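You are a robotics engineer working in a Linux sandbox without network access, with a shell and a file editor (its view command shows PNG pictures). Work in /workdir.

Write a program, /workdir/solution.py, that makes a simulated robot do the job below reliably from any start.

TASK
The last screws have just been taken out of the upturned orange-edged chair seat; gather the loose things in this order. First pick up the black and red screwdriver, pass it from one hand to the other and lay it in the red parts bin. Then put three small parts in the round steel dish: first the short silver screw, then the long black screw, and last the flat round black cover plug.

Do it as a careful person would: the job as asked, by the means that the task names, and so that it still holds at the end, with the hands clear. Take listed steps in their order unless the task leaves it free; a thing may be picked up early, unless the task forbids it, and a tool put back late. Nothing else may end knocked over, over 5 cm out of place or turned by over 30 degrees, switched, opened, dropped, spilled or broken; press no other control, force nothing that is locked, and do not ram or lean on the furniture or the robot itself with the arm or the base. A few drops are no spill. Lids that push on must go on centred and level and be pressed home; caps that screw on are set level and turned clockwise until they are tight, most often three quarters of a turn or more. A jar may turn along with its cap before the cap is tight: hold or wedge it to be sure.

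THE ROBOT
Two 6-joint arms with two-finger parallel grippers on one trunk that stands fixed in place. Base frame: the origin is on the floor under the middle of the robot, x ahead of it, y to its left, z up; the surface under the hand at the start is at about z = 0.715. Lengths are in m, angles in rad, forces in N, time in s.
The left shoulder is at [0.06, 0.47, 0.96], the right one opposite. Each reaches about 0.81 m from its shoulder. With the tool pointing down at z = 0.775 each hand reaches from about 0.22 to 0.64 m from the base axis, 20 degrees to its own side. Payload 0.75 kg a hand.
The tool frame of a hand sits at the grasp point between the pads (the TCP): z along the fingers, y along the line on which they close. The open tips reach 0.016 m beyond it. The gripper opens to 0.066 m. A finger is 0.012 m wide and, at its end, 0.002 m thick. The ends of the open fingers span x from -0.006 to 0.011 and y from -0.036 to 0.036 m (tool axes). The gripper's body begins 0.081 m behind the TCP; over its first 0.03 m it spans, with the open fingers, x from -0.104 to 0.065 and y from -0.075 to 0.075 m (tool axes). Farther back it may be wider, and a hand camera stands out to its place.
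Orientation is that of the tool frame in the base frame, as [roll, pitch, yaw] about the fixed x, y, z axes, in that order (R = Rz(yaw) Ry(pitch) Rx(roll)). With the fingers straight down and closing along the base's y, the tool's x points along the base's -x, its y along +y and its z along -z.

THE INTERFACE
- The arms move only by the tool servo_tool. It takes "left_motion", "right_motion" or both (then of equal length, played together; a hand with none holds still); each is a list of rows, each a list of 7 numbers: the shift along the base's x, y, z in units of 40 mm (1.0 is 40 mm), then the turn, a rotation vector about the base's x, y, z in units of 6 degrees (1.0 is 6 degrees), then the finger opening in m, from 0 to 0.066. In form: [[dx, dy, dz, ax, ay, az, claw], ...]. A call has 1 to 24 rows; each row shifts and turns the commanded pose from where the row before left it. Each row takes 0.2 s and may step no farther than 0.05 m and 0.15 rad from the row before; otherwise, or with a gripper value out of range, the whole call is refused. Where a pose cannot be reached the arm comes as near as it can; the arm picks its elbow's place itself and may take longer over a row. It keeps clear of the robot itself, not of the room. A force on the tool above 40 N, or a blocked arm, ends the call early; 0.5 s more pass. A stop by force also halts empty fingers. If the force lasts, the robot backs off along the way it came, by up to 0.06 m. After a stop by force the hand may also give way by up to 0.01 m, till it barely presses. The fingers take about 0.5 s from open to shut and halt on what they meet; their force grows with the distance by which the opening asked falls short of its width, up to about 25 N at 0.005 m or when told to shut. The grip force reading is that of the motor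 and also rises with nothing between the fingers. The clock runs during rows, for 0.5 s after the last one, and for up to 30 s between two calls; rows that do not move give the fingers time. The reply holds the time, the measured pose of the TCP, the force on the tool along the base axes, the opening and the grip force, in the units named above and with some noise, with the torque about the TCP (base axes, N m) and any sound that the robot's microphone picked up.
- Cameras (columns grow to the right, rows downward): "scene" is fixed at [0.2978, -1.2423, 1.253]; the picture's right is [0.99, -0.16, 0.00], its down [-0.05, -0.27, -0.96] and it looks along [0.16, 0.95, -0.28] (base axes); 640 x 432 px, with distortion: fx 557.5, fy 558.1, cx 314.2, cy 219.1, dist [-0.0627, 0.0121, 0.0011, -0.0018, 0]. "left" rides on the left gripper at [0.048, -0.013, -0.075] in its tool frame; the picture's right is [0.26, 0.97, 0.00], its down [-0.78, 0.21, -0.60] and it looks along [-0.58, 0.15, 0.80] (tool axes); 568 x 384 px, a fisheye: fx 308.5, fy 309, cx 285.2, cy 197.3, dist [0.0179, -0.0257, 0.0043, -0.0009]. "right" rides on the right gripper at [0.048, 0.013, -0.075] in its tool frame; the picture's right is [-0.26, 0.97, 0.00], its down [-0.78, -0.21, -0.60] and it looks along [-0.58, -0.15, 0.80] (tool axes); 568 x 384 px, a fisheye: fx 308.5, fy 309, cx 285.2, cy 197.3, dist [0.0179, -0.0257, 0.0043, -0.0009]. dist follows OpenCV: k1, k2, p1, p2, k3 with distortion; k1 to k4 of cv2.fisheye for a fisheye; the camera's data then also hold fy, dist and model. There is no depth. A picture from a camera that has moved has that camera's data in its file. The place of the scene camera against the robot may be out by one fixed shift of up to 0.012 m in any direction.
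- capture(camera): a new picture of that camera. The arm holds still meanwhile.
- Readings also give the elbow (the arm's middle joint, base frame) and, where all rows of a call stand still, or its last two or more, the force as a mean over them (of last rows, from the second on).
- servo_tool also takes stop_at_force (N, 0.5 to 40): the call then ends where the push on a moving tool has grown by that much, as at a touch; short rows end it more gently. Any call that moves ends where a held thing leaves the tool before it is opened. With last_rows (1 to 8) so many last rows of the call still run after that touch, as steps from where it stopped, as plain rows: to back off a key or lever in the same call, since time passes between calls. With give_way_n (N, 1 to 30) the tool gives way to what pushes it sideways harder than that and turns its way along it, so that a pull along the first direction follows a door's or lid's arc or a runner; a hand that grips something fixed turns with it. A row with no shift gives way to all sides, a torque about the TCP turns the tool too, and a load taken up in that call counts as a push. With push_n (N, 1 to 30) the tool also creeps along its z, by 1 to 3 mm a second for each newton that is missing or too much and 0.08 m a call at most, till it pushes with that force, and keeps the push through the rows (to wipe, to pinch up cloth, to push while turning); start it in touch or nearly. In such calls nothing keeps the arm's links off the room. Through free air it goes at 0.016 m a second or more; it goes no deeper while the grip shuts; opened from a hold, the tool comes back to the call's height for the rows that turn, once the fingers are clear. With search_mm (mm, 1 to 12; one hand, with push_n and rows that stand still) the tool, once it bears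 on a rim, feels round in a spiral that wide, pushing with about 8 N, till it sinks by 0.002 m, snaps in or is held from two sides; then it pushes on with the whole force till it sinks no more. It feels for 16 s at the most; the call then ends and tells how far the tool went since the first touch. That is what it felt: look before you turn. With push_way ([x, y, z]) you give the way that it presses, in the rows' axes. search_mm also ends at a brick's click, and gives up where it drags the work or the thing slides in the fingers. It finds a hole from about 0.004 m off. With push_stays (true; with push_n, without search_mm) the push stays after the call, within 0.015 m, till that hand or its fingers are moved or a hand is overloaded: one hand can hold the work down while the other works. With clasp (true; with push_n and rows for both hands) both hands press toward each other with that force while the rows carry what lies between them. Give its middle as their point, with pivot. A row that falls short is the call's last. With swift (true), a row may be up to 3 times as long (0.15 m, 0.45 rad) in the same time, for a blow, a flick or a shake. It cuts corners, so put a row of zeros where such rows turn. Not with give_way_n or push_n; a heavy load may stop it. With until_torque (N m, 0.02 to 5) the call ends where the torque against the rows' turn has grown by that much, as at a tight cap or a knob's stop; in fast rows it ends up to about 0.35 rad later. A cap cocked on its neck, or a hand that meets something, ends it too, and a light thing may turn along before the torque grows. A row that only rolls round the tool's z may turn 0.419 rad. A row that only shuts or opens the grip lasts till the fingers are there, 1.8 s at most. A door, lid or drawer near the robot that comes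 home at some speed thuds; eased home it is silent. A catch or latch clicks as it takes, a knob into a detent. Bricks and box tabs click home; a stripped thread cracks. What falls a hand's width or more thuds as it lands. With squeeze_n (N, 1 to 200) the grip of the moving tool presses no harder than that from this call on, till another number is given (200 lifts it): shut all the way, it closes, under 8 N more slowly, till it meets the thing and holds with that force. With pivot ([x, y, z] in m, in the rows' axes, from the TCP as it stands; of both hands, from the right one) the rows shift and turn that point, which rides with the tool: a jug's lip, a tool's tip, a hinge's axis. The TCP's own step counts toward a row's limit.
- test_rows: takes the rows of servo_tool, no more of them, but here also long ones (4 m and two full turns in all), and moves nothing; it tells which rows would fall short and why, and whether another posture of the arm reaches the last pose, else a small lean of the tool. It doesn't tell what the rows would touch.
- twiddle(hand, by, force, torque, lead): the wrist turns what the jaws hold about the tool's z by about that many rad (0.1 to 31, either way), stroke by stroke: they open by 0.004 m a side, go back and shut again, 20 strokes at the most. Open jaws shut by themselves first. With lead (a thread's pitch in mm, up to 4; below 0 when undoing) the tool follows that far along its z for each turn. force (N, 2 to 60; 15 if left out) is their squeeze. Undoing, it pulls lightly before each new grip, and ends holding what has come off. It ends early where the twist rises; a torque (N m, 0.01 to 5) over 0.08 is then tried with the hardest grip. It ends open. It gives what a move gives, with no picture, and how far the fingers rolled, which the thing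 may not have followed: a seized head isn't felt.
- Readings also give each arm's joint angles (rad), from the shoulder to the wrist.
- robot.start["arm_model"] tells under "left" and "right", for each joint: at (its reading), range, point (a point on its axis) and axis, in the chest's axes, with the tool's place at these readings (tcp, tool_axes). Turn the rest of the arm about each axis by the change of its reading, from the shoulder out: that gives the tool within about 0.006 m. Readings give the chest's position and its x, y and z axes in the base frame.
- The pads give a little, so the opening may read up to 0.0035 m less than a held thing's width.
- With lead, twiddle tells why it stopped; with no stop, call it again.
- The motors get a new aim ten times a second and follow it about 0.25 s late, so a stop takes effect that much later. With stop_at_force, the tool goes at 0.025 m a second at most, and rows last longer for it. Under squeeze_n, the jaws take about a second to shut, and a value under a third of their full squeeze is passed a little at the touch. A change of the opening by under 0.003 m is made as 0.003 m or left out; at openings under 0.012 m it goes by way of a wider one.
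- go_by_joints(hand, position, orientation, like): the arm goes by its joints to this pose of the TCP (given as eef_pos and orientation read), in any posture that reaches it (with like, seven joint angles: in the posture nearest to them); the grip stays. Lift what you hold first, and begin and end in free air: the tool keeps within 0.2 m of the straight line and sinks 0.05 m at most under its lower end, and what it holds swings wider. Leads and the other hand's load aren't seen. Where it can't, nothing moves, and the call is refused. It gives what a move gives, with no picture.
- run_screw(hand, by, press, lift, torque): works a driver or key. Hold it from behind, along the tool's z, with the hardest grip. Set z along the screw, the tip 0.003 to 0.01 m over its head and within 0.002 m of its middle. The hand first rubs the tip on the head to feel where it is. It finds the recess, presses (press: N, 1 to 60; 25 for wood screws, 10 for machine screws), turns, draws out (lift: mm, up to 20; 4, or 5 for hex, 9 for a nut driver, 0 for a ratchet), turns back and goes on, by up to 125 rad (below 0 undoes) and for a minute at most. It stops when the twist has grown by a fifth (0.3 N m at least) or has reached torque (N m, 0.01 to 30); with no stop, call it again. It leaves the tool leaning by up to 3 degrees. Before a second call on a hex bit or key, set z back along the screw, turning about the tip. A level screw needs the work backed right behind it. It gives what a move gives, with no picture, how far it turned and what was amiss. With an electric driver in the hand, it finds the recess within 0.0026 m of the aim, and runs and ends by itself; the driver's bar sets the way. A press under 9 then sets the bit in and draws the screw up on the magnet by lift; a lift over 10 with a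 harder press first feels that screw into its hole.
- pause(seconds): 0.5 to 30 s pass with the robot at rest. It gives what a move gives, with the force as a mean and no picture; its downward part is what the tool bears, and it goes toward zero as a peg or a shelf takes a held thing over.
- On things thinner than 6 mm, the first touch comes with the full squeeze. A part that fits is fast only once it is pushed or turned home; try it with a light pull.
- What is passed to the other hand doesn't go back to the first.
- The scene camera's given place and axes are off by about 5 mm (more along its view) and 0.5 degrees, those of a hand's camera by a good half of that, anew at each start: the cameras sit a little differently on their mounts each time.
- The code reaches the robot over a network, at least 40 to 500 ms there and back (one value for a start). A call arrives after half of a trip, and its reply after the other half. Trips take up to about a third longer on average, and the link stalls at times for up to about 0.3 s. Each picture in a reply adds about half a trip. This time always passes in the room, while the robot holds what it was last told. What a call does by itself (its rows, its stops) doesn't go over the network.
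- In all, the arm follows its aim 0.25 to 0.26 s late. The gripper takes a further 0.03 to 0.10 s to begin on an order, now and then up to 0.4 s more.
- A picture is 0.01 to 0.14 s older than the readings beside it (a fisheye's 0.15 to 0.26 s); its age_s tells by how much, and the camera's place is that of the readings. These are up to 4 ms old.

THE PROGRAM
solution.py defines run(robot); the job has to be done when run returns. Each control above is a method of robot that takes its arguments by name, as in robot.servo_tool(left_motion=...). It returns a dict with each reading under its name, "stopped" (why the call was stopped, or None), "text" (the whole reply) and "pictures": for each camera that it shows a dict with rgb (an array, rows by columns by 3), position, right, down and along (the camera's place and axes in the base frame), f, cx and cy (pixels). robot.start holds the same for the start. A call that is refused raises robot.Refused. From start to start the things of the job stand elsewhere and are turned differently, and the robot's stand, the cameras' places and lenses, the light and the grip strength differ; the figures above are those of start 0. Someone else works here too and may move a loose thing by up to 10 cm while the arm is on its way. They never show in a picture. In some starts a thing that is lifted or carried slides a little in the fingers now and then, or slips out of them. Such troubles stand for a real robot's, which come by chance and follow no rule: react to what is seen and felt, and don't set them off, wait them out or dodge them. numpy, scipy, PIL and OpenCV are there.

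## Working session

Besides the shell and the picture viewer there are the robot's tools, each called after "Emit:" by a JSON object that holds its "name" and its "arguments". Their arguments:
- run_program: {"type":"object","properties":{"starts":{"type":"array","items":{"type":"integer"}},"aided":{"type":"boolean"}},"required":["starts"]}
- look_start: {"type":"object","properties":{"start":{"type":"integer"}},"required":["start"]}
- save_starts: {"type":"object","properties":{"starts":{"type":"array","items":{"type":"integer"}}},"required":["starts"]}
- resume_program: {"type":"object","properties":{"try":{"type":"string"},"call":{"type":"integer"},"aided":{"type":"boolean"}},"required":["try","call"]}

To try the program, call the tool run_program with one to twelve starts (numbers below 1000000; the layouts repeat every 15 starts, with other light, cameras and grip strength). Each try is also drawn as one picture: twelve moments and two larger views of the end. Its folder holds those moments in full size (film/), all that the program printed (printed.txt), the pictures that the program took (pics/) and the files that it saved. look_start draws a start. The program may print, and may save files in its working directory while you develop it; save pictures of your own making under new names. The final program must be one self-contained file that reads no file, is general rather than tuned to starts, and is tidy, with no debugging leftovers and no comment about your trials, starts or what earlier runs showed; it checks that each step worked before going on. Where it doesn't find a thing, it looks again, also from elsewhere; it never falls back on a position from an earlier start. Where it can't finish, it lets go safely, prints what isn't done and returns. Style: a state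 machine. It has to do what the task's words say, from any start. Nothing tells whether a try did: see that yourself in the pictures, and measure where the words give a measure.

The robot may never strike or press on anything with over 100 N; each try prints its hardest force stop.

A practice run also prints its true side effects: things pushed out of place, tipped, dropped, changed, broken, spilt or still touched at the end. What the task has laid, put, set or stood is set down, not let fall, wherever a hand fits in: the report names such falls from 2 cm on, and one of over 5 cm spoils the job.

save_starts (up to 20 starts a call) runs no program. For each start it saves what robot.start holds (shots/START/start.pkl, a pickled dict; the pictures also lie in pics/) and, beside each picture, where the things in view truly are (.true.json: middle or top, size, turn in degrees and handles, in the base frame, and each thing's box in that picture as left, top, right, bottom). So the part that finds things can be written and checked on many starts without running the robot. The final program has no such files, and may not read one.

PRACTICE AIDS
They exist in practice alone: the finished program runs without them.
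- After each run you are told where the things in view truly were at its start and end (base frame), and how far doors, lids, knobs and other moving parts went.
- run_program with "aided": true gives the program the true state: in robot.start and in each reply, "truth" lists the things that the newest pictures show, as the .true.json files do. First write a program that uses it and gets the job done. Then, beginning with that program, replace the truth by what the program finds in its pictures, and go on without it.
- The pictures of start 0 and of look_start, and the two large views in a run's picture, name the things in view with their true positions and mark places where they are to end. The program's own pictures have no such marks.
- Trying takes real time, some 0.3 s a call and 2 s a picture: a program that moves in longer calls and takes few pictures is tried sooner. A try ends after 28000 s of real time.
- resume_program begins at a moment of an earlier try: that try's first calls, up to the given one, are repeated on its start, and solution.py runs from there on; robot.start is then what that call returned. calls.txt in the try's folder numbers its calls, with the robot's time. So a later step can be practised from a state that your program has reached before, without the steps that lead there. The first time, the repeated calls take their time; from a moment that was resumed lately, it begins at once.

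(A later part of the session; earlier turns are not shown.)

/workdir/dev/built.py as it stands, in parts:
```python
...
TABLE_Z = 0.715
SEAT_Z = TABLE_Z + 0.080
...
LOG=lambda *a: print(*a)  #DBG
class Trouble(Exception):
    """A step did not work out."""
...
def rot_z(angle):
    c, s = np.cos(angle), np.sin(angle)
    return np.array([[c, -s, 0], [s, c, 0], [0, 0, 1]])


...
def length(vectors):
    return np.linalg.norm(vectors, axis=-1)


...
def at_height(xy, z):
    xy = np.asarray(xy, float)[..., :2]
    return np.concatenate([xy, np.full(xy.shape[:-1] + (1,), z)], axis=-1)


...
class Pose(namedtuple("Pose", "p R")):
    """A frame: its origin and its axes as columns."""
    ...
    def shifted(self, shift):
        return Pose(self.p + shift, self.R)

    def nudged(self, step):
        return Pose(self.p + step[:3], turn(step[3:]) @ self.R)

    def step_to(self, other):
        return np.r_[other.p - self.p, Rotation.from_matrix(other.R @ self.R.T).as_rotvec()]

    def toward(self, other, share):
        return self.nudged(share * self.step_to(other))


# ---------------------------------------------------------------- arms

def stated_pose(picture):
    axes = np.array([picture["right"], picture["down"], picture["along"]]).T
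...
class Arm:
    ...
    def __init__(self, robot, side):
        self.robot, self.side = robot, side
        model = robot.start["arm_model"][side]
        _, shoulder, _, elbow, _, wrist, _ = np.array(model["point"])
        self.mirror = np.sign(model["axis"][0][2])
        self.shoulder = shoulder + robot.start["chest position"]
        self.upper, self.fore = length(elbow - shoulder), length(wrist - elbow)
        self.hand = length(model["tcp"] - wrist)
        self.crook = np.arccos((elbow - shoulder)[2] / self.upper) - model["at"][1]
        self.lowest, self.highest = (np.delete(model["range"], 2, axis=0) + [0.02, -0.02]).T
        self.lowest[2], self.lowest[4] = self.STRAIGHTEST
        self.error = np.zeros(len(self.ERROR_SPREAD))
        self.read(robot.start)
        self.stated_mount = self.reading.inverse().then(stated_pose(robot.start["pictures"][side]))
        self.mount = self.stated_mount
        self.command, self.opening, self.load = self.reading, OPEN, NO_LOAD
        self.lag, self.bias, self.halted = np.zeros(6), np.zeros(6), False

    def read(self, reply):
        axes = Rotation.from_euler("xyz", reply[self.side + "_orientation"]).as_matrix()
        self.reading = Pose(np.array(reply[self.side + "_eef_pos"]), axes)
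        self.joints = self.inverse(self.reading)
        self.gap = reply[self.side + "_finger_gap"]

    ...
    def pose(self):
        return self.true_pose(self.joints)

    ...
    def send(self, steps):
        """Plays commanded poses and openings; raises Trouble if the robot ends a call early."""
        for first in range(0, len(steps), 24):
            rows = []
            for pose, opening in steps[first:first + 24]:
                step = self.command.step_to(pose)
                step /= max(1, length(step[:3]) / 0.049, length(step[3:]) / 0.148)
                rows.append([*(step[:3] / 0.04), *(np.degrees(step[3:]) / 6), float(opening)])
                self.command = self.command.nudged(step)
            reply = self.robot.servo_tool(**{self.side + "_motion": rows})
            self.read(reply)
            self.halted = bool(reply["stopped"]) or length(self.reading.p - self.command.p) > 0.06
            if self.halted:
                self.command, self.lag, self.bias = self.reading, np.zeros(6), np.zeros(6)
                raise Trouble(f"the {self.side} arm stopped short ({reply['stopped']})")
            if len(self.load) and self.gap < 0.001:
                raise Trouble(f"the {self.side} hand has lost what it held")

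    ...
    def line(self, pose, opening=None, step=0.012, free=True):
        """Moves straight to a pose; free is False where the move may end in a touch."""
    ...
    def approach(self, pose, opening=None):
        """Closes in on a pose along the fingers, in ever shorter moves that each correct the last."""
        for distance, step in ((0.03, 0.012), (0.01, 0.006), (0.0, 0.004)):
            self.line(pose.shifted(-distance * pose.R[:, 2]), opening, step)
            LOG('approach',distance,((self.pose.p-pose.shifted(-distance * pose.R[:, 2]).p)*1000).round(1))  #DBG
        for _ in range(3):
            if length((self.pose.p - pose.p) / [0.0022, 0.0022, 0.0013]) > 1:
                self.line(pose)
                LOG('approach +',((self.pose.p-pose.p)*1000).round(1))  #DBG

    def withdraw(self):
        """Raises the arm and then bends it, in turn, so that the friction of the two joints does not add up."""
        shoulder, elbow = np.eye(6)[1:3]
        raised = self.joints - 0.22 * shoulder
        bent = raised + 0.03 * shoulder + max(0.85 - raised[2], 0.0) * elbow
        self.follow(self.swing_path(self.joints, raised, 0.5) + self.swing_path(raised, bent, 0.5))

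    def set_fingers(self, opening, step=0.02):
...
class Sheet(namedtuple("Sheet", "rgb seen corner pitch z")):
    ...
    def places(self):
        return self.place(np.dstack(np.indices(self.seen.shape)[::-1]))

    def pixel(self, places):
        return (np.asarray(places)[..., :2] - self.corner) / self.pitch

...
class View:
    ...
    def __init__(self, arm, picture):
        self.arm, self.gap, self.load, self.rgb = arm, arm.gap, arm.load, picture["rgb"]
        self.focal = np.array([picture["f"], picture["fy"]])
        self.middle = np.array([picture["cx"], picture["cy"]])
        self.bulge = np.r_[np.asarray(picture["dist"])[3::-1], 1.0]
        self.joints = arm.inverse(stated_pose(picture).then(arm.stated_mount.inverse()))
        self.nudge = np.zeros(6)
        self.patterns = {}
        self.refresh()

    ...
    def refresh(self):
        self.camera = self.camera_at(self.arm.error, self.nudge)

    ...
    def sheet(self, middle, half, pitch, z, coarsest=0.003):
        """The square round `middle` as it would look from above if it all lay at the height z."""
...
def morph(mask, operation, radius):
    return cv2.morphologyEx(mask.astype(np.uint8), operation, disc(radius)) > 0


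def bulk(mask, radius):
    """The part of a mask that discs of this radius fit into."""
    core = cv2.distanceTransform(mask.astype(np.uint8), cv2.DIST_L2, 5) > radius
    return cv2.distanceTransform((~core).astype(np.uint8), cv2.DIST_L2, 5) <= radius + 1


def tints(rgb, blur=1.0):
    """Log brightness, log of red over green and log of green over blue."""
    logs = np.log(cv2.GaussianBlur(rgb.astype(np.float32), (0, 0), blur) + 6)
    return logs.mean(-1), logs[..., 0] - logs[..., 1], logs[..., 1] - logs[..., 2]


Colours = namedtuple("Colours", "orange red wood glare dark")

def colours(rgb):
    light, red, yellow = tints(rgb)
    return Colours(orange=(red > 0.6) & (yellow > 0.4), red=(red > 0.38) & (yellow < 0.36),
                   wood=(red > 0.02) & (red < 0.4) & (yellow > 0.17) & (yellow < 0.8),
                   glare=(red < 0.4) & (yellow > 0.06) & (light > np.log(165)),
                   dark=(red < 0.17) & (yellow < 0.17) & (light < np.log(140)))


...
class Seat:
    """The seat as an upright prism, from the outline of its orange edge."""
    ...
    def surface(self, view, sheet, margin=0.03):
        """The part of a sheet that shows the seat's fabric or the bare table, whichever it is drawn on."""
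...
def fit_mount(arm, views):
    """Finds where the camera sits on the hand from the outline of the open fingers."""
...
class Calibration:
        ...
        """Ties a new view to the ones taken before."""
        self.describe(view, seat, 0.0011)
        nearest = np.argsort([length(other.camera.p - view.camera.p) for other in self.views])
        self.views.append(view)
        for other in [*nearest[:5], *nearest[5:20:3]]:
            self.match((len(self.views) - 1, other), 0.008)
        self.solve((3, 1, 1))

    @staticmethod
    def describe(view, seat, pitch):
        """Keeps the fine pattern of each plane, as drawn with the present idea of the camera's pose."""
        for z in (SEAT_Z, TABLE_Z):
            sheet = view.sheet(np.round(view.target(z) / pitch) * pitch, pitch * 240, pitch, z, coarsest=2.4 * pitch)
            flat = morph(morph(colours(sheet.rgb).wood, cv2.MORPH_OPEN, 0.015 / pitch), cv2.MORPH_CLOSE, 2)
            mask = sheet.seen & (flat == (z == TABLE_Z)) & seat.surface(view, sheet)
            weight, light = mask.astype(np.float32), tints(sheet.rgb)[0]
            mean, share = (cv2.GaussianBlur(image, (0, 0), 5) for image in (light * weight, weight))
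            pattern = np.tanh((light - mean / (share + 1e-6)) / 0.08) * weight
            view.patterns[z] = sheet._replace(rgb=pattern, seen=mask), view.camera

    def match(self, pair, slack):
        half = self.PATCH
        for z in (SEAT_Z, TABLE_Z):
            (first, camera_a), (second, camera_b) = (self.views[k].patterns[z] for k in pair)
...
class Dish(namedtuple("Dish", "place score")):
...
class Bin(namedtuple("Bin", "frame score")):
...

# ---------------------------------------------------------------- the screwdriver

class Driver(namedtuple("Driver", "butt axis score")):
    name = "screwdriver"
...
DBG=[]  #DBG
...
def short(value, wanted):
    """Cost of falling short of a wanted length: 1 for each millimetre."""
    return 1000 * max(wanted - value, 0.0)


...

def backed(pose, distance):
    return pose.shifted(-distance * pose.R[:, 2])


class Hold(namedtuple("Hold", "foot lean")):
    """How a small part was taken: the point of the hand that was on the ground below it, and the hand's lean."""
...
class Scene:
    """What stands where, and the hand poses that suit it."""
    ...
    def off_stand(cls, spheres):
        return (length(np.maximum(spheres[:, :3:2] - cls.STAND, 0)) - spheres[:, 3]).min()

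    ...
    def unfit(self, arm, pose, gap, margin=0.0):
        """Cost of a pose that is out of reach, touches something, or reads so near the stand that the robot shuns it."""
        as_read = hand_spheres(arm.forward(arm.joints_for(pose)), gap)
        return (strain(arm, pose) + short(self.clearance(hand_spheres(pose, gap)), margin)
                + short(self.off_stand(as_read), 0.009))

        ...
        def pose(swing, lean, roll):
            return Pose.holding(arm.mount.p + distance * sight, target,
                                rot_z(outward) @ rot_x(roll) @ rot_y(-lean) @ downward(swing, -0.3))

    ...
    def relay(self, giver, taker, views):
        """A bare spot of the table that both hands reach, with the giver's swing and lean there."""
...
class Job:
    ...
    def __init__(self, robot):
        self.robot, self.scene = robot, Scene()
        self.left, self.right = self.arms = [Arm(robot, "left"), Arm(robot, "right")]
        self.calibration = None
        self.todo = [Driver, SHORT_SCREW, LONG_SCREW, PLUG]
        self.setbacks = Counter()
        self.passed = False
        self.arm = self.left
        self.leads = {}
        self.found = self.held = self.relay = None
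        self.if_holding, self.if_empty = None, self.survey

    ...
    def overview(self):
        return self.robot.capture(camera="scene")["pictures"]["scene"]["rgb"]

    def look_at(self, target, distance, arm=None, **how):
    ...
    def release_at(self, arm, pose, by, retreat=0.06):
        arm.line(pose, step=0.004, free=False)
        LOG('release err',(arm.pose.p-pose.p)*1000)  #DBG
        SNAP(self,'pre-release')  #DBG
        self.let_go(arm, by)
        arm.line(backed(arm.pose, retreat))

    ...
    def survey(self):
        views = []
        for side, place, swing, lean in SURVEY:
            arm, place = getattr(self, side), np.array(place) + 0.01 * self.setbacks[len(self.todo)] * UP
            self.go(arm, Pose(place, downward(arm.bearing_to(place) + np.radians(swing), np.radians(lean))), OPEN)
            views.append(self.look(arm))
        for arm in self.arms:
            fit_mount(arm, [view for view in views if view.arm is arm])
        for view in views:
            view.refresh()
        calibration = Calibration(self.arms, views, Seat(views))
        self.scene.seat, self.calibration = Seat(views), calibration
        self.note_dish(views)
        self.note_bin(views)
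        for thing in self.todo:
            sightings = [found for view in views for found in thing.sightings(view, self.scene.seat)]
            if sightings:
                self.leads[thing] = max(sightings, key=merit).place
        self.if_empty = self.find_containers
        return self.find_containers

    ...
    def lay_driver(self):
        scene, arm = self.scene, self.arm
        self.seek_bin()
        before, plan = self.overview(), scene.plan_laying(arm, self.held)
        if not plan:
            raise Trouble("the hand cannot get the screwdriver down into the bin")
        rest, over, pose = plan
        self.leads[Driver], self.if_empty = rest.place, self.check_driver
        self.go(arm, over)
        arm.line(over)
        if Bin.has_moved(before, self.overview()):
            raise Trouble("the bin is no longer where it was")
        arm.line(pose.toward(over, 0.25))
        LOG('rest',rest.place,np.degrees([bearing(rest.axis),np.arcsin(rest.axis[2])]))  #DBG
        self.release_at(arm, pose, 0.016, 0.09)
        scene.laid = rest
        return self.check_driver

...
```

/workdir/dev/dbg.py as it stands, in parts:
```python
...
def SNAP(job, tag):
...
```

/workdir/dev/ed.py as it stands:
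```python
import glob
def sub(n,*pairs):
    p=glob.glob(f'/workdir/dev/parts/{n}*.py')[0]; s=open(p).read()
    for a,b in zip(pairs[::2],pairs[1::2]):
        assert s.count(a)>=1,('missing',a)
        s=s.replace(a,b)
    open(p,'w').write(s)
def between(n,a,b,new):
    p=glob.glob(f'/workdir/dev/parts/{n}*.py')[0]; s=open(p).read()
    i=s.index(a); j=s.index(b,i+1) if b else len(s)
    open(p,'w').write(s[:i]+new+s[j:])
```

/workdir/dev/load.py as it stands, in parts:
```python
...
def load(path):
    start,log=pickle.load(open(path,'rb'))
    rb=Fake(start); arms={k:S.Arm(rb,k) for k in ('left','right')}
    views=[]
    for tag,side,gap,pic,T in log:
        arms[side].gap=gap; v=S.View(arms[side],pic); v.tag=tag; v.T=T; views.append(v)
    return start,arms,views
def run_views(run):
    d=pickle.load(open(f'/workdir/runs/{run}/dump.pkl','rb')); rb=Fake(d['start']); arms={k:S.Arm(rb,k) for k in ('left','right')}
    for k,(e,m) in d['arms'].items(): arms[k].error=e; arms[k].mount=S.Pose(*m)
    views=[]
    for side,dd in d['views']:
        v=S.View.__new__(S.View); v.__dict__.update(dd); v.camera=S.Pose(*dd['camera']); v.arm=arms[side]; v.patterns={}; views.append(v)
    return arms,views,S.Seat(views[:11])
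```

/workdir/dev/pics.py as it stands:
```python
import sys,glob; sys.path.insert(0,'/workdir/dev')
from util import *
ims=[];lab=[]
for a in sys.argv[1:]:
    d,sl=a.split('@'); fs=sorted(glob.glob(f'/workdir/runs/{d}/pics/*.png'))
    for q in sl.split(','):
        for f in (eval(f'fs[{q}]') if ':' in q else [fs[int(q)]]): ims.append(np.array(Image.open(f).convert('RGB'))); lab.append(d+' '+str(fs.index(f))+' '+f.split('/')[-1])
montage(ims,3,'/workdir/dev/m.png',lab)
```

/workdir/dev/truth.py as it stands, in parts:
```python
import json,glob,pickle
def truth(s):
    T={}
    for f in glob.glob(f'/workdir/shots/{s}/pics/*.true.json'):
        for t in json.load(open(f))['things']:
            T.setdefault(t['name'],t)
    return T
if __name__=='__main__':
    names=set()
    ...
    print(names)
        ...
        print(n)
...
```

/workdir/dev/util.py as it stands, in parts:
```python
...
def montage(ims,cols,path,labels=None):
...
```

View /workdir/dev/m.png

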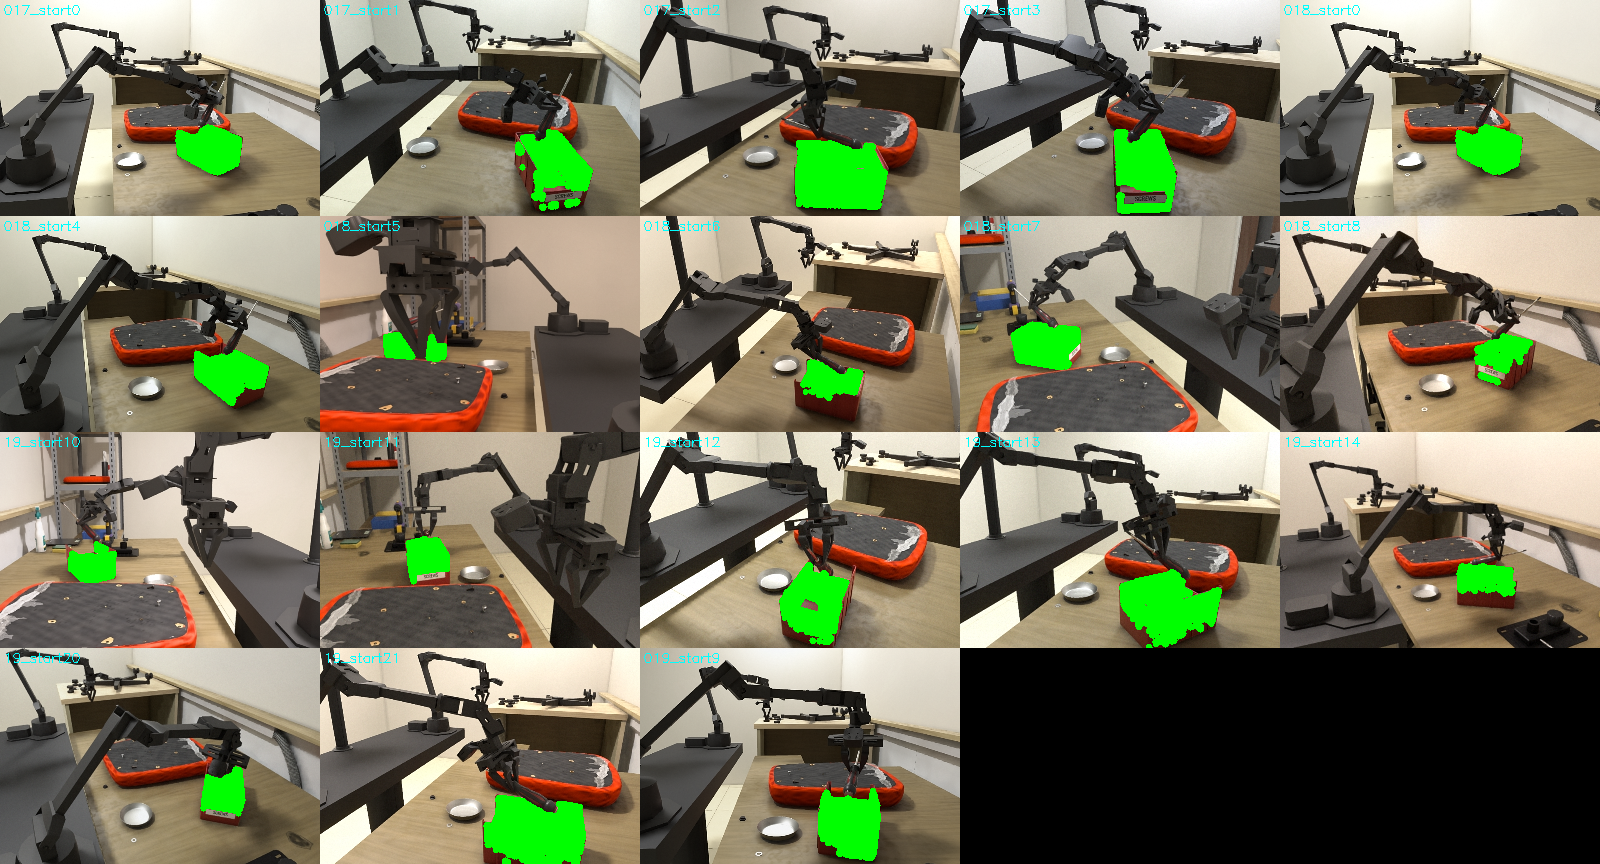

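```bash
cd /workdir/dev; export OMP_NUM_THREADS=1; python - <<'E'
from ed import *
between('40','    @staticmethod\n    def has_moved','\n\n# ---------------------------------------------------------------- the screwdriver','''    @staticmethod
    def has_moved(before, after):
        """Whether broad, full red and wood have changed places between two pictures of the fixed camera."""
        changed = sum(morph(bulk(colours(one).red & (tints(one)[1] > 0.7), 5) & colours(other).wood, cv2.MORPH_OPEN, 1).sum()
                      for one, other in ((before, after), (after, before)))
        LOG('bin change',changed)  #DBG
        return changed > 300
''')
sub('10','''        self.lag, self.bias, self.halted = np.zeros(6), np.zeros(6), False
''','''        self.lag, self.bias, self.halted = np.zeros(6), np.zeros(6), False
        self.berth = 0.009
''','''            self.halted = bool(reply["stopped"]) or length(self.reading.p - self.command.p) > 0.06
            if self.halted:
                self.command, self.lag, self.bias = self.reading, np.zeros(6), np.zeros(6)
                raise Trouble(f"the {self.side} arm stopped short ({reply['stopped']})")
''','''            hindrance = reply["stopped"]
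            if "robot's body" in reply["text"]:
                hindrance, self.berth = "too near the robot's body", self.berth + 0.004
            self.halted = bool(hindrance) or length(self.reading.p - self.command.p) > 0.06
            if self.halted:
                self.command, self.lag, self.bias = self.reading, np.zeros(6), np.zeros(6)
                raise Trouble(f"the {self.side} arm stopped short ({hindrance or 'no reason given'})")
''','''                LOG('approach +',((self.pose.p-pose.p)*1000).round(1))  #DBG
''','''                LOG('approach +',((self.pose.p-pose.p)*1000).round(1))  #DBG
        self.insist_on(pose, 0.007)

    def insist_on(self, pose, within):
        miss = length(self.pose.p - pose.p)
        if miss > within:
            self.line(backed(self.pose, 0.03))
            raise Trouble(f"the {self.side} hand stays {1000 * miss:.0f} mm off its aim")
''')
sub('50','short(self.off_stand(as_read), 0.009))','short(self.off_stand(as_read), arm.berth))','''def backed(pose, distance):
    return pose.shifted(-distance * pose.R[:, 2])


''','')
sub('00','''        return self.nudged(share * self.step_to(other))
''','''        return self.nudged(share * self.step_to(other))


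def backed(pose, distance):
    return pose.shifted(-distance * pose.R[:, 2])
''')
sub('60','''        SNAP(self,'pre-release')  #DBG
''','''        arm.insist_on(pose, 0.012)
        SNAP(self,'pre-release')  #DBG
''','''        if Bin.has_moved(before, self.overview()):
            raise Trouble("the bin is no longer where it was")
''','''        if length(scene.bin.place - self.doubted) > 0.008 and Bin.has_moved(before, self.overview()):
            self.doubted = scene.bin.place
            raise Trouble("the bin seems to have moved")
''','''        self.leads = {}
''','''        self.leads, self.doubted = {}, np.zeros(3)
''')
E
cd ../runs; for f in 01[7-9]*/log.txt; do grep -A1 "approach" $f | grep -B1 "gap " | grep approach | sed 's/.*approach//' | tr -d '\n'; echo; done | sed 's/  */ /g'
cd ../dev; cat > t29.py <<'E'
from load import *
from built import *
from truth import truth
import built
last={}
built.LOG=lambda *a: last.update(v=a)
ims=[];lab=[]
for run,s in (('017_start1',1),('019_start21',6),('018_start7',7),('019_start10',10),('019_start11',11),('019_start12',12),('019_start13',13),('018_start0',0),('018_start8',8)):
    arms,views,seat=run_views(run); R=arms['right']; L=arms['left']; T=truth(s); views=views[:18]
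    sc=Scene(); sc.seat=seat; sc.dish=Dish(at_height(T['parts dish']['centre'],Dish.FLOOR_Z),1)
    b=T['parts bin']; sc.bin=Bin(Pose(at_height(b['centre'],TABLE_Z),rot_z(np.radians(b['yaw']))),1)
    spot,sw,lean=sc.relay(L,R,views); print(run,last['v'][2:4],'plug',T['cover plug']['centre'])
    sheets = [view.sheet((0.4, 0.0), 0.3, 0.0015, TABLE_Z) for view in views]
    seen = np.array([sheet.seen & seat.surface(view, sheet, 0.0) for view, sheet in zip(views, sheets)])
    im=(np.sum([sh.rgb*m[...,None] for sh,m in zip(sheets,seen)],0,dtype=float)/np.maximum(seen.sum(0),1)[...,None]).astype(np.uint8)
    cv2.circle(im,tuple(sheets[0].pixel(spot).astype(int)),30,(0,255,0),1)
    for a in (L,R): cv2.circle(im,tuple(sheets[0].pixel(a.shoulder).astype(int)),int(0.6/0.0015),(0,0,255),1)
    ims.append(im); lab.append(run)
montage(ims,5,'m.png',lab)
E
python t29.py
```

```text
 + [ 0.2 0.4 -0.3] 0.0 [-0.1 0.5 -0.2] + [ 0.4 -0.7 -0.8]
 0.0 [-0.4 -0.1 0.3] 0.0 [-0.6 0.6 0.6] + [ 0.8 -0. -0. ] 0.0 [-1.5 -0.4 -0.4] 0.0 [-1.3 -0.1 -0.4] 0.0 [-0.2 0.2 -0.3]
 0.0 [-0. 0.1 -0.1] 0.0 [-0.5 -1. -0.9] 0.0 [-0.4 0.5 0.9] 0.0 [0.6 1.1 0.5] 0.0 [-0.5 -1. -0.8]
 + [-1.2 -0.5 -0.3] 0.0 [1. 0.2 0.2] 0.0 [-1.2 -0.6 -0.5] + [ 0.7 -0.8 -0.8] + [ 0.6 0.7 -0.4] 0.0 [-0.6 -1.5 0.4] 0.0 [ 0.1 0.9 -0.6]
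 0.0 [-0.5 0.4 -0.9] 0.0 [0.8 0.3 0.2] + [-0.5 1.4 -1.7] + [-0.4 -0.6 -1.1] 0.0 [0.8 1.6 0.7] + [ 0.7 0.7 -0.7] 0.0 [-1. -0.3 -0.3]
 0.0 [-0.4 0.8 0. ] + [0. 1.7 0.7] 0.0 [ 1.2 0.9 -0. ] 0.0 [ 0.5 -1.4 -0.6] 0.0 [-0.9 -1.3 0.5]
 0.0 [ 0.8 -0.1 0.4] 0.0 [-0.6 -0.1 -0.2]
 0.0 [-2.1 -0.4 -0.1] + [-2.1 -2.5 -0.1] + [0.9 0.6 0.8]
 0.0 [-1.2 -0.2 -1. ] + [-0.8 1.3 -0.4] 0.0 [-0.6 0.6 -0. ] 0.0 [ 0.7 -1. 0.8] 0.0 [-1.3 0.8 0. ] + [1.4 0.7 0.5]
 0.0 [0.6 0. 0.7] 0.0 [ 0.8 0. -0.1] 0.0 [ 0.6 -0.9 -0.3] + [-0.8 0.2 -1.9] + [-0.2 0.6 1.1] 0.0 [-0.3 -0.4 -0.3] 0.0 [-0.2 -1.4 0.2]
 + [-1. -0.3 -2.7] 0.0 [ 0. 0.8 -0.9] 0.0 [ 0.7 -1. 0.3] 0.0 [-0.8 -1. -0.9] + [0.8 0.5 0.5] + [ 0.4 -1.1 -0.7]
 + [-0.4 -0.1 -1.2] 0.0 [-1.6 0.3 0.2] 0.0 [-0.6 0.1 0.5]
 + [ 1.5 -1. 0.4] 0.0 [ 0.9 -0.4 -0.6] 0.0 [-0.6 0.9 0.3] 0.0 [ 0.1 -0.2 -0.3] 0.0 [ 0.3 -0.3 0.3] + [ 0.1 -0.4 10.6] + [ 1.6 -0.1 12.8]
 + [-1.1 0. -0.9] 0.0 [0.5 0.9 1.1] 0.0 [-0.9 0.6 -0.8] 0.0 [ 0.6 -0.2 0.8] + [ 0.4 -1.5 0. ] + [ 1.1 0.4 -0.2]
 0.0 [-0.8 1.1 0.9] 0.0 [0.4 0.3 0.2] 0.0 [ 1.1 0.3 -0.6] 0.0 [ 1.5 0. -0.1] + [ 0.8 -0.4 -1. ] 0.0 [ 0.3 0.1 -0.9]
 + [-0.4 1.1 -2.2] + [0.1 0.4 1.1] 0.0 [-0.5 0.2 0.1] + [-0.1 0.7 -1.2] + [ 0.1 -0.1 1.1] + [-0.4 0.3 0.3]
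 0.0 [-1. 0.9 -0.4] + [ 0.3 -0.5 -1.5] + [-1.2 1. -0.4]
 0.0 [-0.4 0.1 -1.2] + [-0.4 0.9 -1.6] 0.0 [ 0.5 -0.3 -0.4] 0.0 [-0.3 0.2 -1. ] + [-0.1 0. -0.9] 0.0 [ 0.2 -0.1 -0.6]
017_start1 (np.float64(0.01), array([ 0.316, -0.012, -0.023,  0.084])) plug [0.25, 0.011, 0.719]
019_start21 (np.float64(0.0), array([ 0.308, -0.01 , -0.062,  0.053])) plug [0.313, -0.102, 0.719]
018_start7 (np.float64(0.0), array([ 0.315, -0.009, -0.025,  0.063])) plug [0.251, -0.043, 0.719]
019_start10 (np.float64(0.0), array([ 0.29 ,  0.003, -0.015,  0.014])) plug [0.222, -0.02, 0.719]
019_start11 (np.float64(1.22), array([ 0.24 , -0.015, -0.995,  0.363])) plug [0.259, -0.151, 0.719]
019_start12 (np.float64(0.0), array([ 0.278, -0.008, -0.005,  0.005])) plug [0.229, 0.05, 0.719]
019_start13 (np.float64(0.01), array([ 0.322, -0.021,  0.074,  0.113])) plug [0.268, 0.033, 0.719]
018_start0 (np.float64(0.26), array([ 0.381, -0.075,  0.189,  0.343])) plug [0.323, -0.032, 0.719]
018_start8 (np.float64(0.0), array([ 0.284, -0.01 , -0.013,  0.005])) plug [0.322, -0.221, 0.719]
```

View /workdir/dev/m.png

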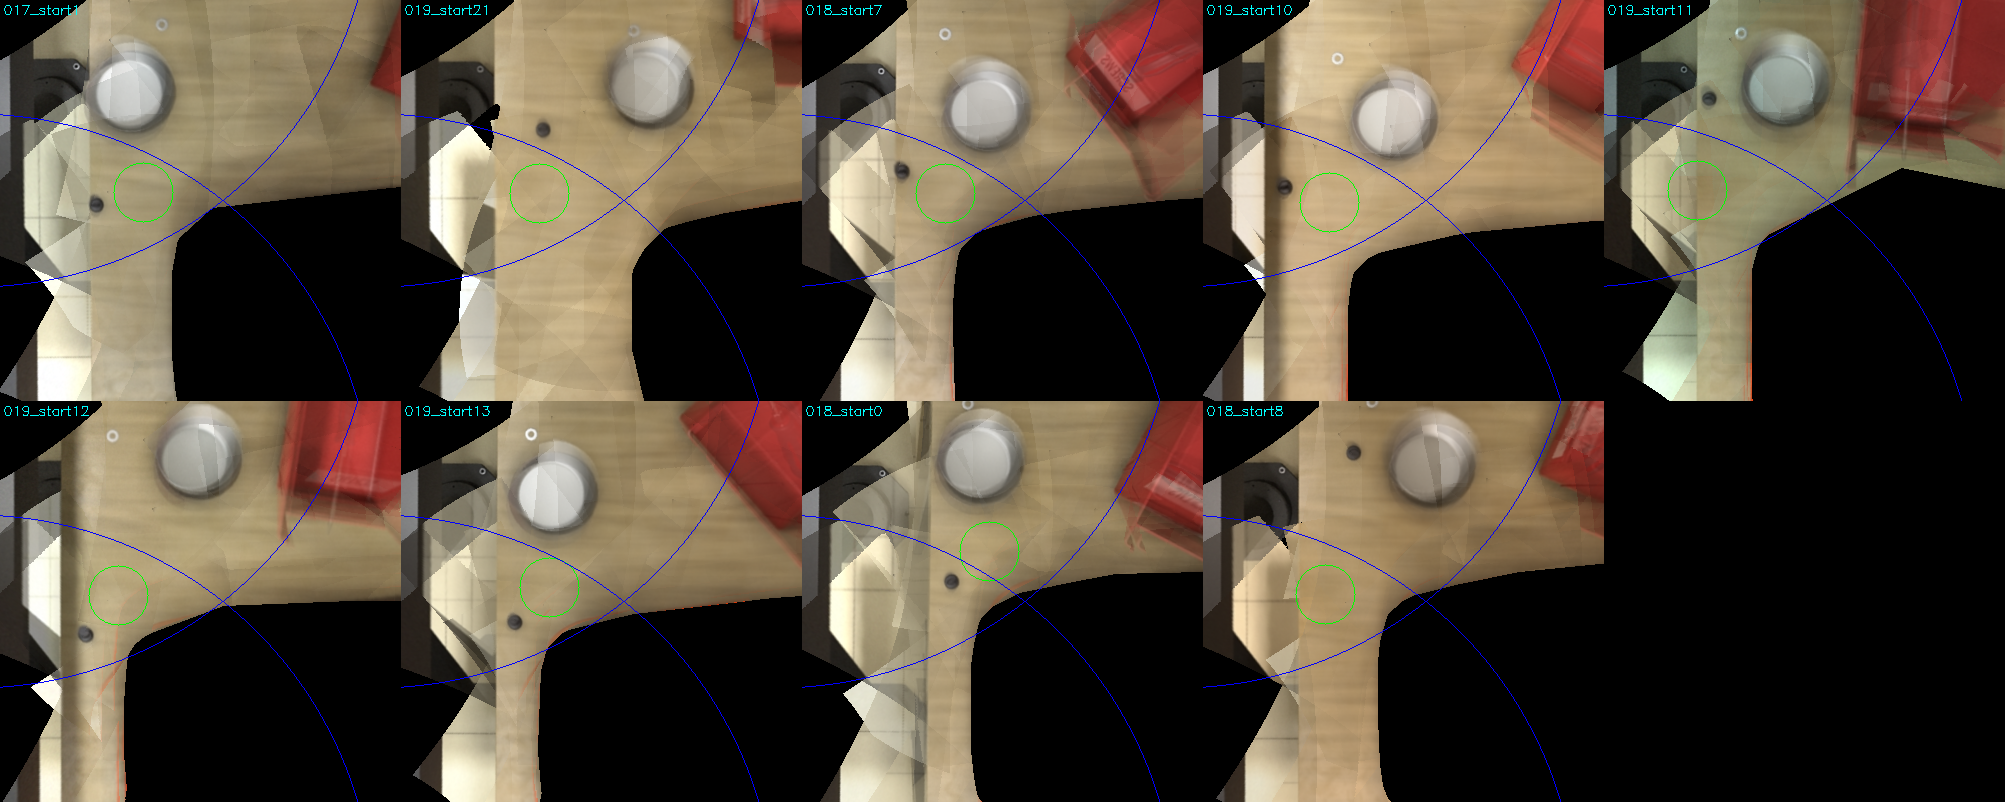

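```bash
cd /workdir/dev; export OMP_NUM_THREADS=1; cat > t30.py <<'E'
from load import *
from built import *
import os
for d in sorted(glob.glob('/workdir/runs/01[7-9]*')):
    run=d.split('/')[-1]
    arms,views,seat=run_views(run); line=run
    for side in ('left','right'):
        W=[];F=[];O=[]
        for v in views[:11]:
            if v.arm.side!=side: continue
            sh=v.sheet((0.45,-0.1),0.3,0.004,TABLE_Z); P=sh.places(); t=np.array(tints(sh.rgb))
            m=sh.seen&seat.surface(v,sh,0.03)&(P[...,0]>0.3)&(t[1]<0.4)&(t[2]>0.15)
            if m.sum()>300: W.append(np.median(t[:,m],1))
            sh=v.sheet(seat.middle,0.3,0.004,SEAT_Z); t=np.array(tints(sh.rgb)); m=sh.seen&seat.surface(v,sh,0.06)
            if m.sum()>300: F.append(np.median(t[:,m],1))
        W,F=np.array(W),np.array(F)
        line+=f" | {side[0]} wood {np.median(W,0).round(2)} sd{W.std(0)[1:].round(2)} fab {np.median(F,0).round(2)} sd{F.std(0)[1:].round(2)}"
    print(line)
E
python t30.py; python pics.py 019_start11@0:15
```

```text
017_start0 | l wood [5.   0.13 0.33] sd[0.   0.02] fab [4.41 0.02 0.03] sd[0. 0.] | r wood [4.87 0.12 0.3 ] sd[0.02 0.02] fab [4.33 0.01 0.01] sd[0. 0.]
017_start1 | l wood [4.91 0.07 0.28] sd[0.01 0.01] fab [ 4.27 -0.04 -0.02] sd[0. 0.] | r wood [4.85 0.11 0.29] sd[0.01 0.02] fab [ 4.34 -0.   -0.01] sd[0. 0.]
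017_start2 | l wood [5.01 0.14 0.31] sd[0. 0.] fab [4.37 0.03 0.  ] sd[0. 0.] | r wood [4.99 0.11 0.29] sd[0.02 0.03] fab [ 4.53 -0.    0.  ] sd[0. 0.]
017_start3 | l wood [4.89 0.08 0.26] sd[0.01 0.01] fab [ 4.27 -0.03 -0.03] sd[0. 0.] | r wood [4.75 0.14 0.27] sd[0.02 0.02] fab [ 4.31  0.02 -0.01] sd[0. 0.]
018_start0 | l wood [5.   0.13 0.33] sd[0.   0.02] fab [4.41 0.02 0.03] sd[0. 0.] | r wood [4.87 0.12 0.3 ] sd[0.02 0.02] fab [4.33 0.01 0.01] sd[0. 0.]
018_start4 | l wood [4.93 0.12 0.33] sd[0. 0.] fab [4.4  0.01 0.03] sd[0. 0.] | r wood [4.86 0.12 0.36] sd[0.01 0.02] fab [4.45 0.   0.06] sd[0. 0.]
018_start5 | l wood [4.77 0.16 0.35] sd[0.   0.01] fab [4.23 0.04 0.03] sd[0. 0.] | r wood [4.83 0.21 0.35] sd[0.02 0.02] fab [4.39 0.08 0.05] sd[0. 0.]
018_start6 | l wood [4.87 0.11 0.32] sd[0.01 0.01] fab [4.26 0.01 0.02] sd[0. 0.] | r wood [4.78 0.17 0.33] sd[0.02 0.03] fab [4.29 0.06 0.05] sd[0. 0.]
018_start7 | l wood [4.88 0.14 0.31] sd[0.01 0.  ] fab [4.37 0.03 0.01] sd[0. 0.] | r wood [4.78 0.13 0.28] sd[0.01 0.02] fab [ 4.36  0.01 -0.01] sd[0. 0.]
018_start8 | l wood [4.88 0.19 0.38] sd[0.   0.01] fab [4.28 0.1  0.08] sd[0. 0.] | r wood [4.8  0.17 0.34] sd[0.02 0.02] fab [4.29 0.06 0.05] sd[0. 0.]
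019_start10 | l wood [4.94 0.2  0.34] sd[0.01 0.01] fab [4.34 0.09 0.05] sd[0. 0.] | r wood [5.09 0.14 0.3 ] sd[0.02 0.03] fab [4.56 0.03 0.02] sd[0. 0.]
019_start11 | l wood [4.7  0.14 0.37] sd[0.01 0.01] fab [4.23 0.02 0.06] sd[0. 0.] | r wood [ 4.75 -0.    0.29] sd[0.01 0.02] fab [ 4.35 -0.12  0.01] sd[0. 0.]
019_start12 | l wood [5.02 0.08 0.29] sd[0.   0.01] fab [ 4.56 -0.03 -0.01] sd[0. 0.] | r wood [4.95 0.12 0.31] sd[0.01 0.03] fab [4.46 0.02 0.03] sd[0. 0.]
019_start13 | l wood [4.86 0.13 0.34] sd[0.01 0.01] fab [4.36 0.02 0.02] sd[0. 0.] | r wood [4.89 0.13 0.3 ] sd[0.02 0.02] fab [4.42 0.01 0.01] sd[0. 0.]
019_start14 | l wood [4.88 0.17 0.34] sd[0.01 0.02] fab [4.28 0.06 0.04] sd[0. 0.] | r wood [4.79 0.15 0.32] sd[0.01 0.02] fab [4.34 0.03 0.03] sd[0. 0.]
019_start20 | l wood [4.82 0.14 0.34] sd[0. 0.] fab [4.3  0.02 0.03] sd[0. 0.] | r wood [4.95 0.16 0.33] sd[0.02 0.02] fab [4.47 0.04 0.03] sd[0. 0.]
019_start21 | l wood [5.1  0.12 0.29] sd[0.01 0.02] fab [4.43 0.03 0.02] sd[0. 0.] | r wood [4.88 0.14 0.33] sd[0.01 0.03] fab [4.22 0.04 0.05] sd[0. 0.]
019_start9 | l wood [5.03 0.13 0.28] sd[0.   0.01] fab [4.24 0.04 0.04] sd[0. 0.] | r wood [4.89 0.13 0.3 ] sd[0.02 0.03] fab [4.33 0.02 0.03] sd[0. 0.]
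```

View /workdir/dev/m.png

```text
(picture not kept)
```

```bash
cd /workdir/dev; export OMP_NUM_THREADS=1; grep -n "berth\|insist_on\|doubted" parts/*.py | wc -l; grep -c "white_balance" parts/20_view.py; python - <<'E'
from ed import *
if 'white_balance' not in open('parts/20_view.py').read():
    sub('20','''        self.arm, self.gap, self.load, self.rgb = arm, arm.gap, arm.load, picture["rgb"]
''','''        self.arm, self.gap, self.load, self.rgb = arm, arm.gap, arm.load, recoloured(picture["rgb"], arm.gains)
''','''Colours = namedtuple(''','''def white_balance(pictures):
    """Gains that take a camera's colour cast out of the grey things, which are the least yellow in its pictures."""
    light, red, yellow = tints(np.vstack(pictures), 2.0)
    grey = (light > np.log(55)) & (light < np.log(150)) & (np.abs(red) < 0.35)
    grey &= yellow < np.percentile(yellow[grey], 8) + 0.08
    gains = np.exp([0.02 - np.median(red[grey]), 0.0, np.median(yellow[grey]) - 0.02])
    return gains / gains.min()


def recoloured(rgb, gains):
    return np.minimum(rgb * gains + 0.5, 255).astype(np.uint8)


Colours = namedtuple(''')
    sub('10','''        self.mount = self.stated_mount
''','''        self.mount, self.gains = self.stated_mount, np.ones(3)
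''')
    sub('60','''        for arm in self.arms:
            fit_mount(arm, [view for view in views if view.arm is arm])
        for view in views:
            view.refresh()
''','''        for arm in self.arms:
            own = [view for view in views if view.arm is arm]
            fit_mount(arm, own)
            gains = white_balance([view.rgb for view in own])
            arm.gains = arm.gains * gains
            for view in own:
                view.rgb = recoloured(view.rgb, gains)
                view.refresh()
''','''        return self.robot.capture(camera="scene")["pictures"]["scene"]["rgb"]
''','''        rgb = self.robot.capture(camera="scene")["pictures"]["scene"]["rgb"]
        return recoloured(rgb, white_balance([self.robot.start["pictures"]["scene"]["rgb"]]))
''')
E
cat > t31.py <<'E'
from load import *
from built import *
for d in sorted(glob.glob('/workdir/runs/01[7-9]*')):
    run=d.split('/')[-1]
    arms,views,seat=run_views(run); line=run
    for side in ('left','right'):
        own=[v for v in views[:11] if v.arm.side==side]; g=white_balance([v.rgb for v in own])
        W=[];F=[]
        for v in own:
            v.rgb=recoloured(v.rgb,g)
            sh=v.sheet((0.45,-0.1),0.3,0.004,TABLE_Z); P=sh.places(); t=np.array(tints(sh.rgb))
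            m=sh.seen&seat.surface(v,sh,0.03)&(P[...,0]>0.3)&(t[1]<0.4)&(t[2]>0.15)
            if m.sum()>300: W.append(np.median(t[:,m],1))
            sh=v.sheet(seat.middle,0.3,0.004,SEAT_Z); t=np.array(tints(sh.rgb)); m=sh.seen&seat.surface(v,sh,0.06)
            if m.sum()>300: F.append(np.median(t[:,m],1))
        line+=f" | {g.round(2)} wood {np.median(W,0).round(2)} fab {np.median(F,0).round(2)}"
    s2=Seat(views[:11]); st=pickle.load(open(d+'/dump.pkl','rb'))['start']
    print(line,np.ptp(seat.outline,axis=0).round(3),np.ptp(s2.outline,axis=0).round(3),white_balance([st['pictures']['scene']['rgb']]).round(2))
E
python t31.py
```

```text
9
0
017_start0 | [1.   1.01 1.02] wood [5.01 0.12 0.32] fab [4.41 0.02 0.02] | [1.01 1.01 1.  ] wood [4.88 0.13 0.31] fab [4.34 0.01 0.02] [0.532 0.424] [0.532 0.424] [1.02 1.01 1.  ]
017_start1 | [1.1  1.04 1.  ] wood [4.96 0.12 0.32] fab [4.32 0.01 0.02] | [1.04 1.02 1.  ] wood [4.87 0.13 0.31] fab [4.36 0.02 0.01] [0.532 0.428] [0.532 0.428] [1.07 1.02 1.  ]
017_start2 | [1.   1.01 1.  ] wood [5.02 0.13 0.32] fab [4.37 0.02 0.02] | [1.03 1.01 1.  ] wood [5.01 0.13 0.3 ] fab [4.54 0.02 0.01] [0.524 0.44 ] [0.524 0.44 ] [1.01 1.01 1.  ]
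017_start3 | [1.09 1.05 1.  ] wood [4.93 0.12 0.3 ] fab [4.31 0.02 0.01] | [1.03 1.03 1.  ] wood [4.77 0.13 0.3 ] fab [4.33 0.02 0.01] [0.528 0.424] [0.532 0.428] [1.09 1.05 1.  ]
018_start0 | [1.   1.01 1.02] wood [5.01 0.12 0.32] fab [4.41 0.02 0.02] | [1.01 1.01 1.  ] wood [4.88 0.13 0.31] fab [4.34 0.01 0.02] [0.532 0.424] [0.532 0.424] [1.02 1.01 1.  ]
018_start4 | [1.01 1.   1.01] wood [4.93 0.13 0.32] fab [4.4  0.02 0.01] | [1.02 1.   1.05] wood [4.88 0.13 0.32] fab [4.47 0.01 0.02] [0.528 0.428] [0.528 0.428] [1.03 1.   1.02]
018_start5 | [1.   1.02 1.03] wood [4.78 0.14 0.33] fab [4.25 0.02 0.02] | [1.   1.07 1.1 ] wood [4.88 0.15 0.32] fab [4.43 0.02 0.02] [0.532 0.432] [0.532 0.432] [1.   1.09 1.16]
018_start6 | [1.01 1.   1.  ] wood [4.87 0.13 0.32] fab [4.26 0.02 0.02] | [1.   1.05 1.08] wood [4.82 0.13 0.3 ] fab [4.33 0.02 0.02] [0.544 0.416] [0.544 0.42 ] [1.   1.04 1.07]
018_start7 | [1.   1.01 1.  ] wood [4.88 0.13 0.32] fab [4.38 0.02 0.02] | [1.03 1.02 1.  ] wood [4.8  0.14 0.3 ] fab [4.38 0.01 0.02] [0.532 0.424] [0.532 0.424] [1. 1. 1.]
018_start8 | [1.   1.08 1.16] wood [4.96 0.12 0.32] fab [4.34 0.03 0.02] | [1.   1.05 1.08] wood [4.84 0.12 0.32] fab [4.32 0.02 0.02] [0.536 0.428] [0.532 0.428] [1.   1.06 1.11]
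019_start10 | [1.   1.08 1.1 ] wood [5.   0.12 0.32] fab [4.39 0.03 0.02] | [1.   1.02 1.03] wood [5.11 0.12 0.3 ] fab [4.57 0.01 0.02] [0.524 0.42 ] [0.524 0.424] [1.   1.03 1.03]
019_start11 | [1.   1.   1.04] wood [4.72 0.14 0.33] fab [4.24 0.02 0.02] | [1.16 1.01 1.  ] wood [4.8  0.13 0.29] fab [4.4  0.01 0.02] [0.528 0.468] [0.528 0.424] [1.   1.04 1.09]
019_start12 | [1.08 1.03 1.  ] wood [5.05 0.13 0.32] fab [4.59 0.02 0.02] | [1.   1.   1.02] wood [4.96 0.12 0.3 ] fab [4.46 0.02 0.02] [0.524 0.416] [0.524 0.416] [1.01 1.   1.01]
019_start13 | [1.   1.   1.01] wood [4.86 0.13 0.33] fab [4.36 0.02 0.02] | [1.01 1.   1.  ] wood [4.9  0.13 0.31] fab [4.42 0.02 0.01] [0.532 0.428] [0.532 0.428] [1.01 1.   1.01]
019_start14 | [1.   1.04 1.06] wood [4.91 0.13 0.32] fab [4.31 0.02 0.02] | [1.   1.02 1.03] wood [4.8  0.14 0.31] fab [4.35 0.02 0.02] [0.532 0.436] [0.528 0.428] [1.   1.05 1.08]
019_start20 | [1.   1.   1.02] wood [4.83 0.13 0.34] fab [4.31 0.02 0.02] | [1.   1.02 1.03] wood [4.97 0.14 0.31] fab [4.49 0.02 0.02] [0.528 0.432] [0.528 0.432] [1.03 1.01 1.  ]
019_start21 | [1.   1.01 1.02] wood [5.11 0.11 0.29] fab [4.44 0.01 0.02] | [1.   1.03 1.06] wood [4.91 0.12 0.3 ] fab [4.25 0.02 0.02] [0.544 0.42 ] [0.544 0.42 ] [1.   1.03 1.05]
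019_start9 | [1.   1.02 1.04] wood [5.05 0.12 0.26] fab [4.26 0.02 0.02] | [1.   1.01 1.02] wood [4.9  0.12 0.29] fab [4.34 0.02 0.02] [0.532 0.424] [0.532 0.424] [1.01 1.   1.01]
```

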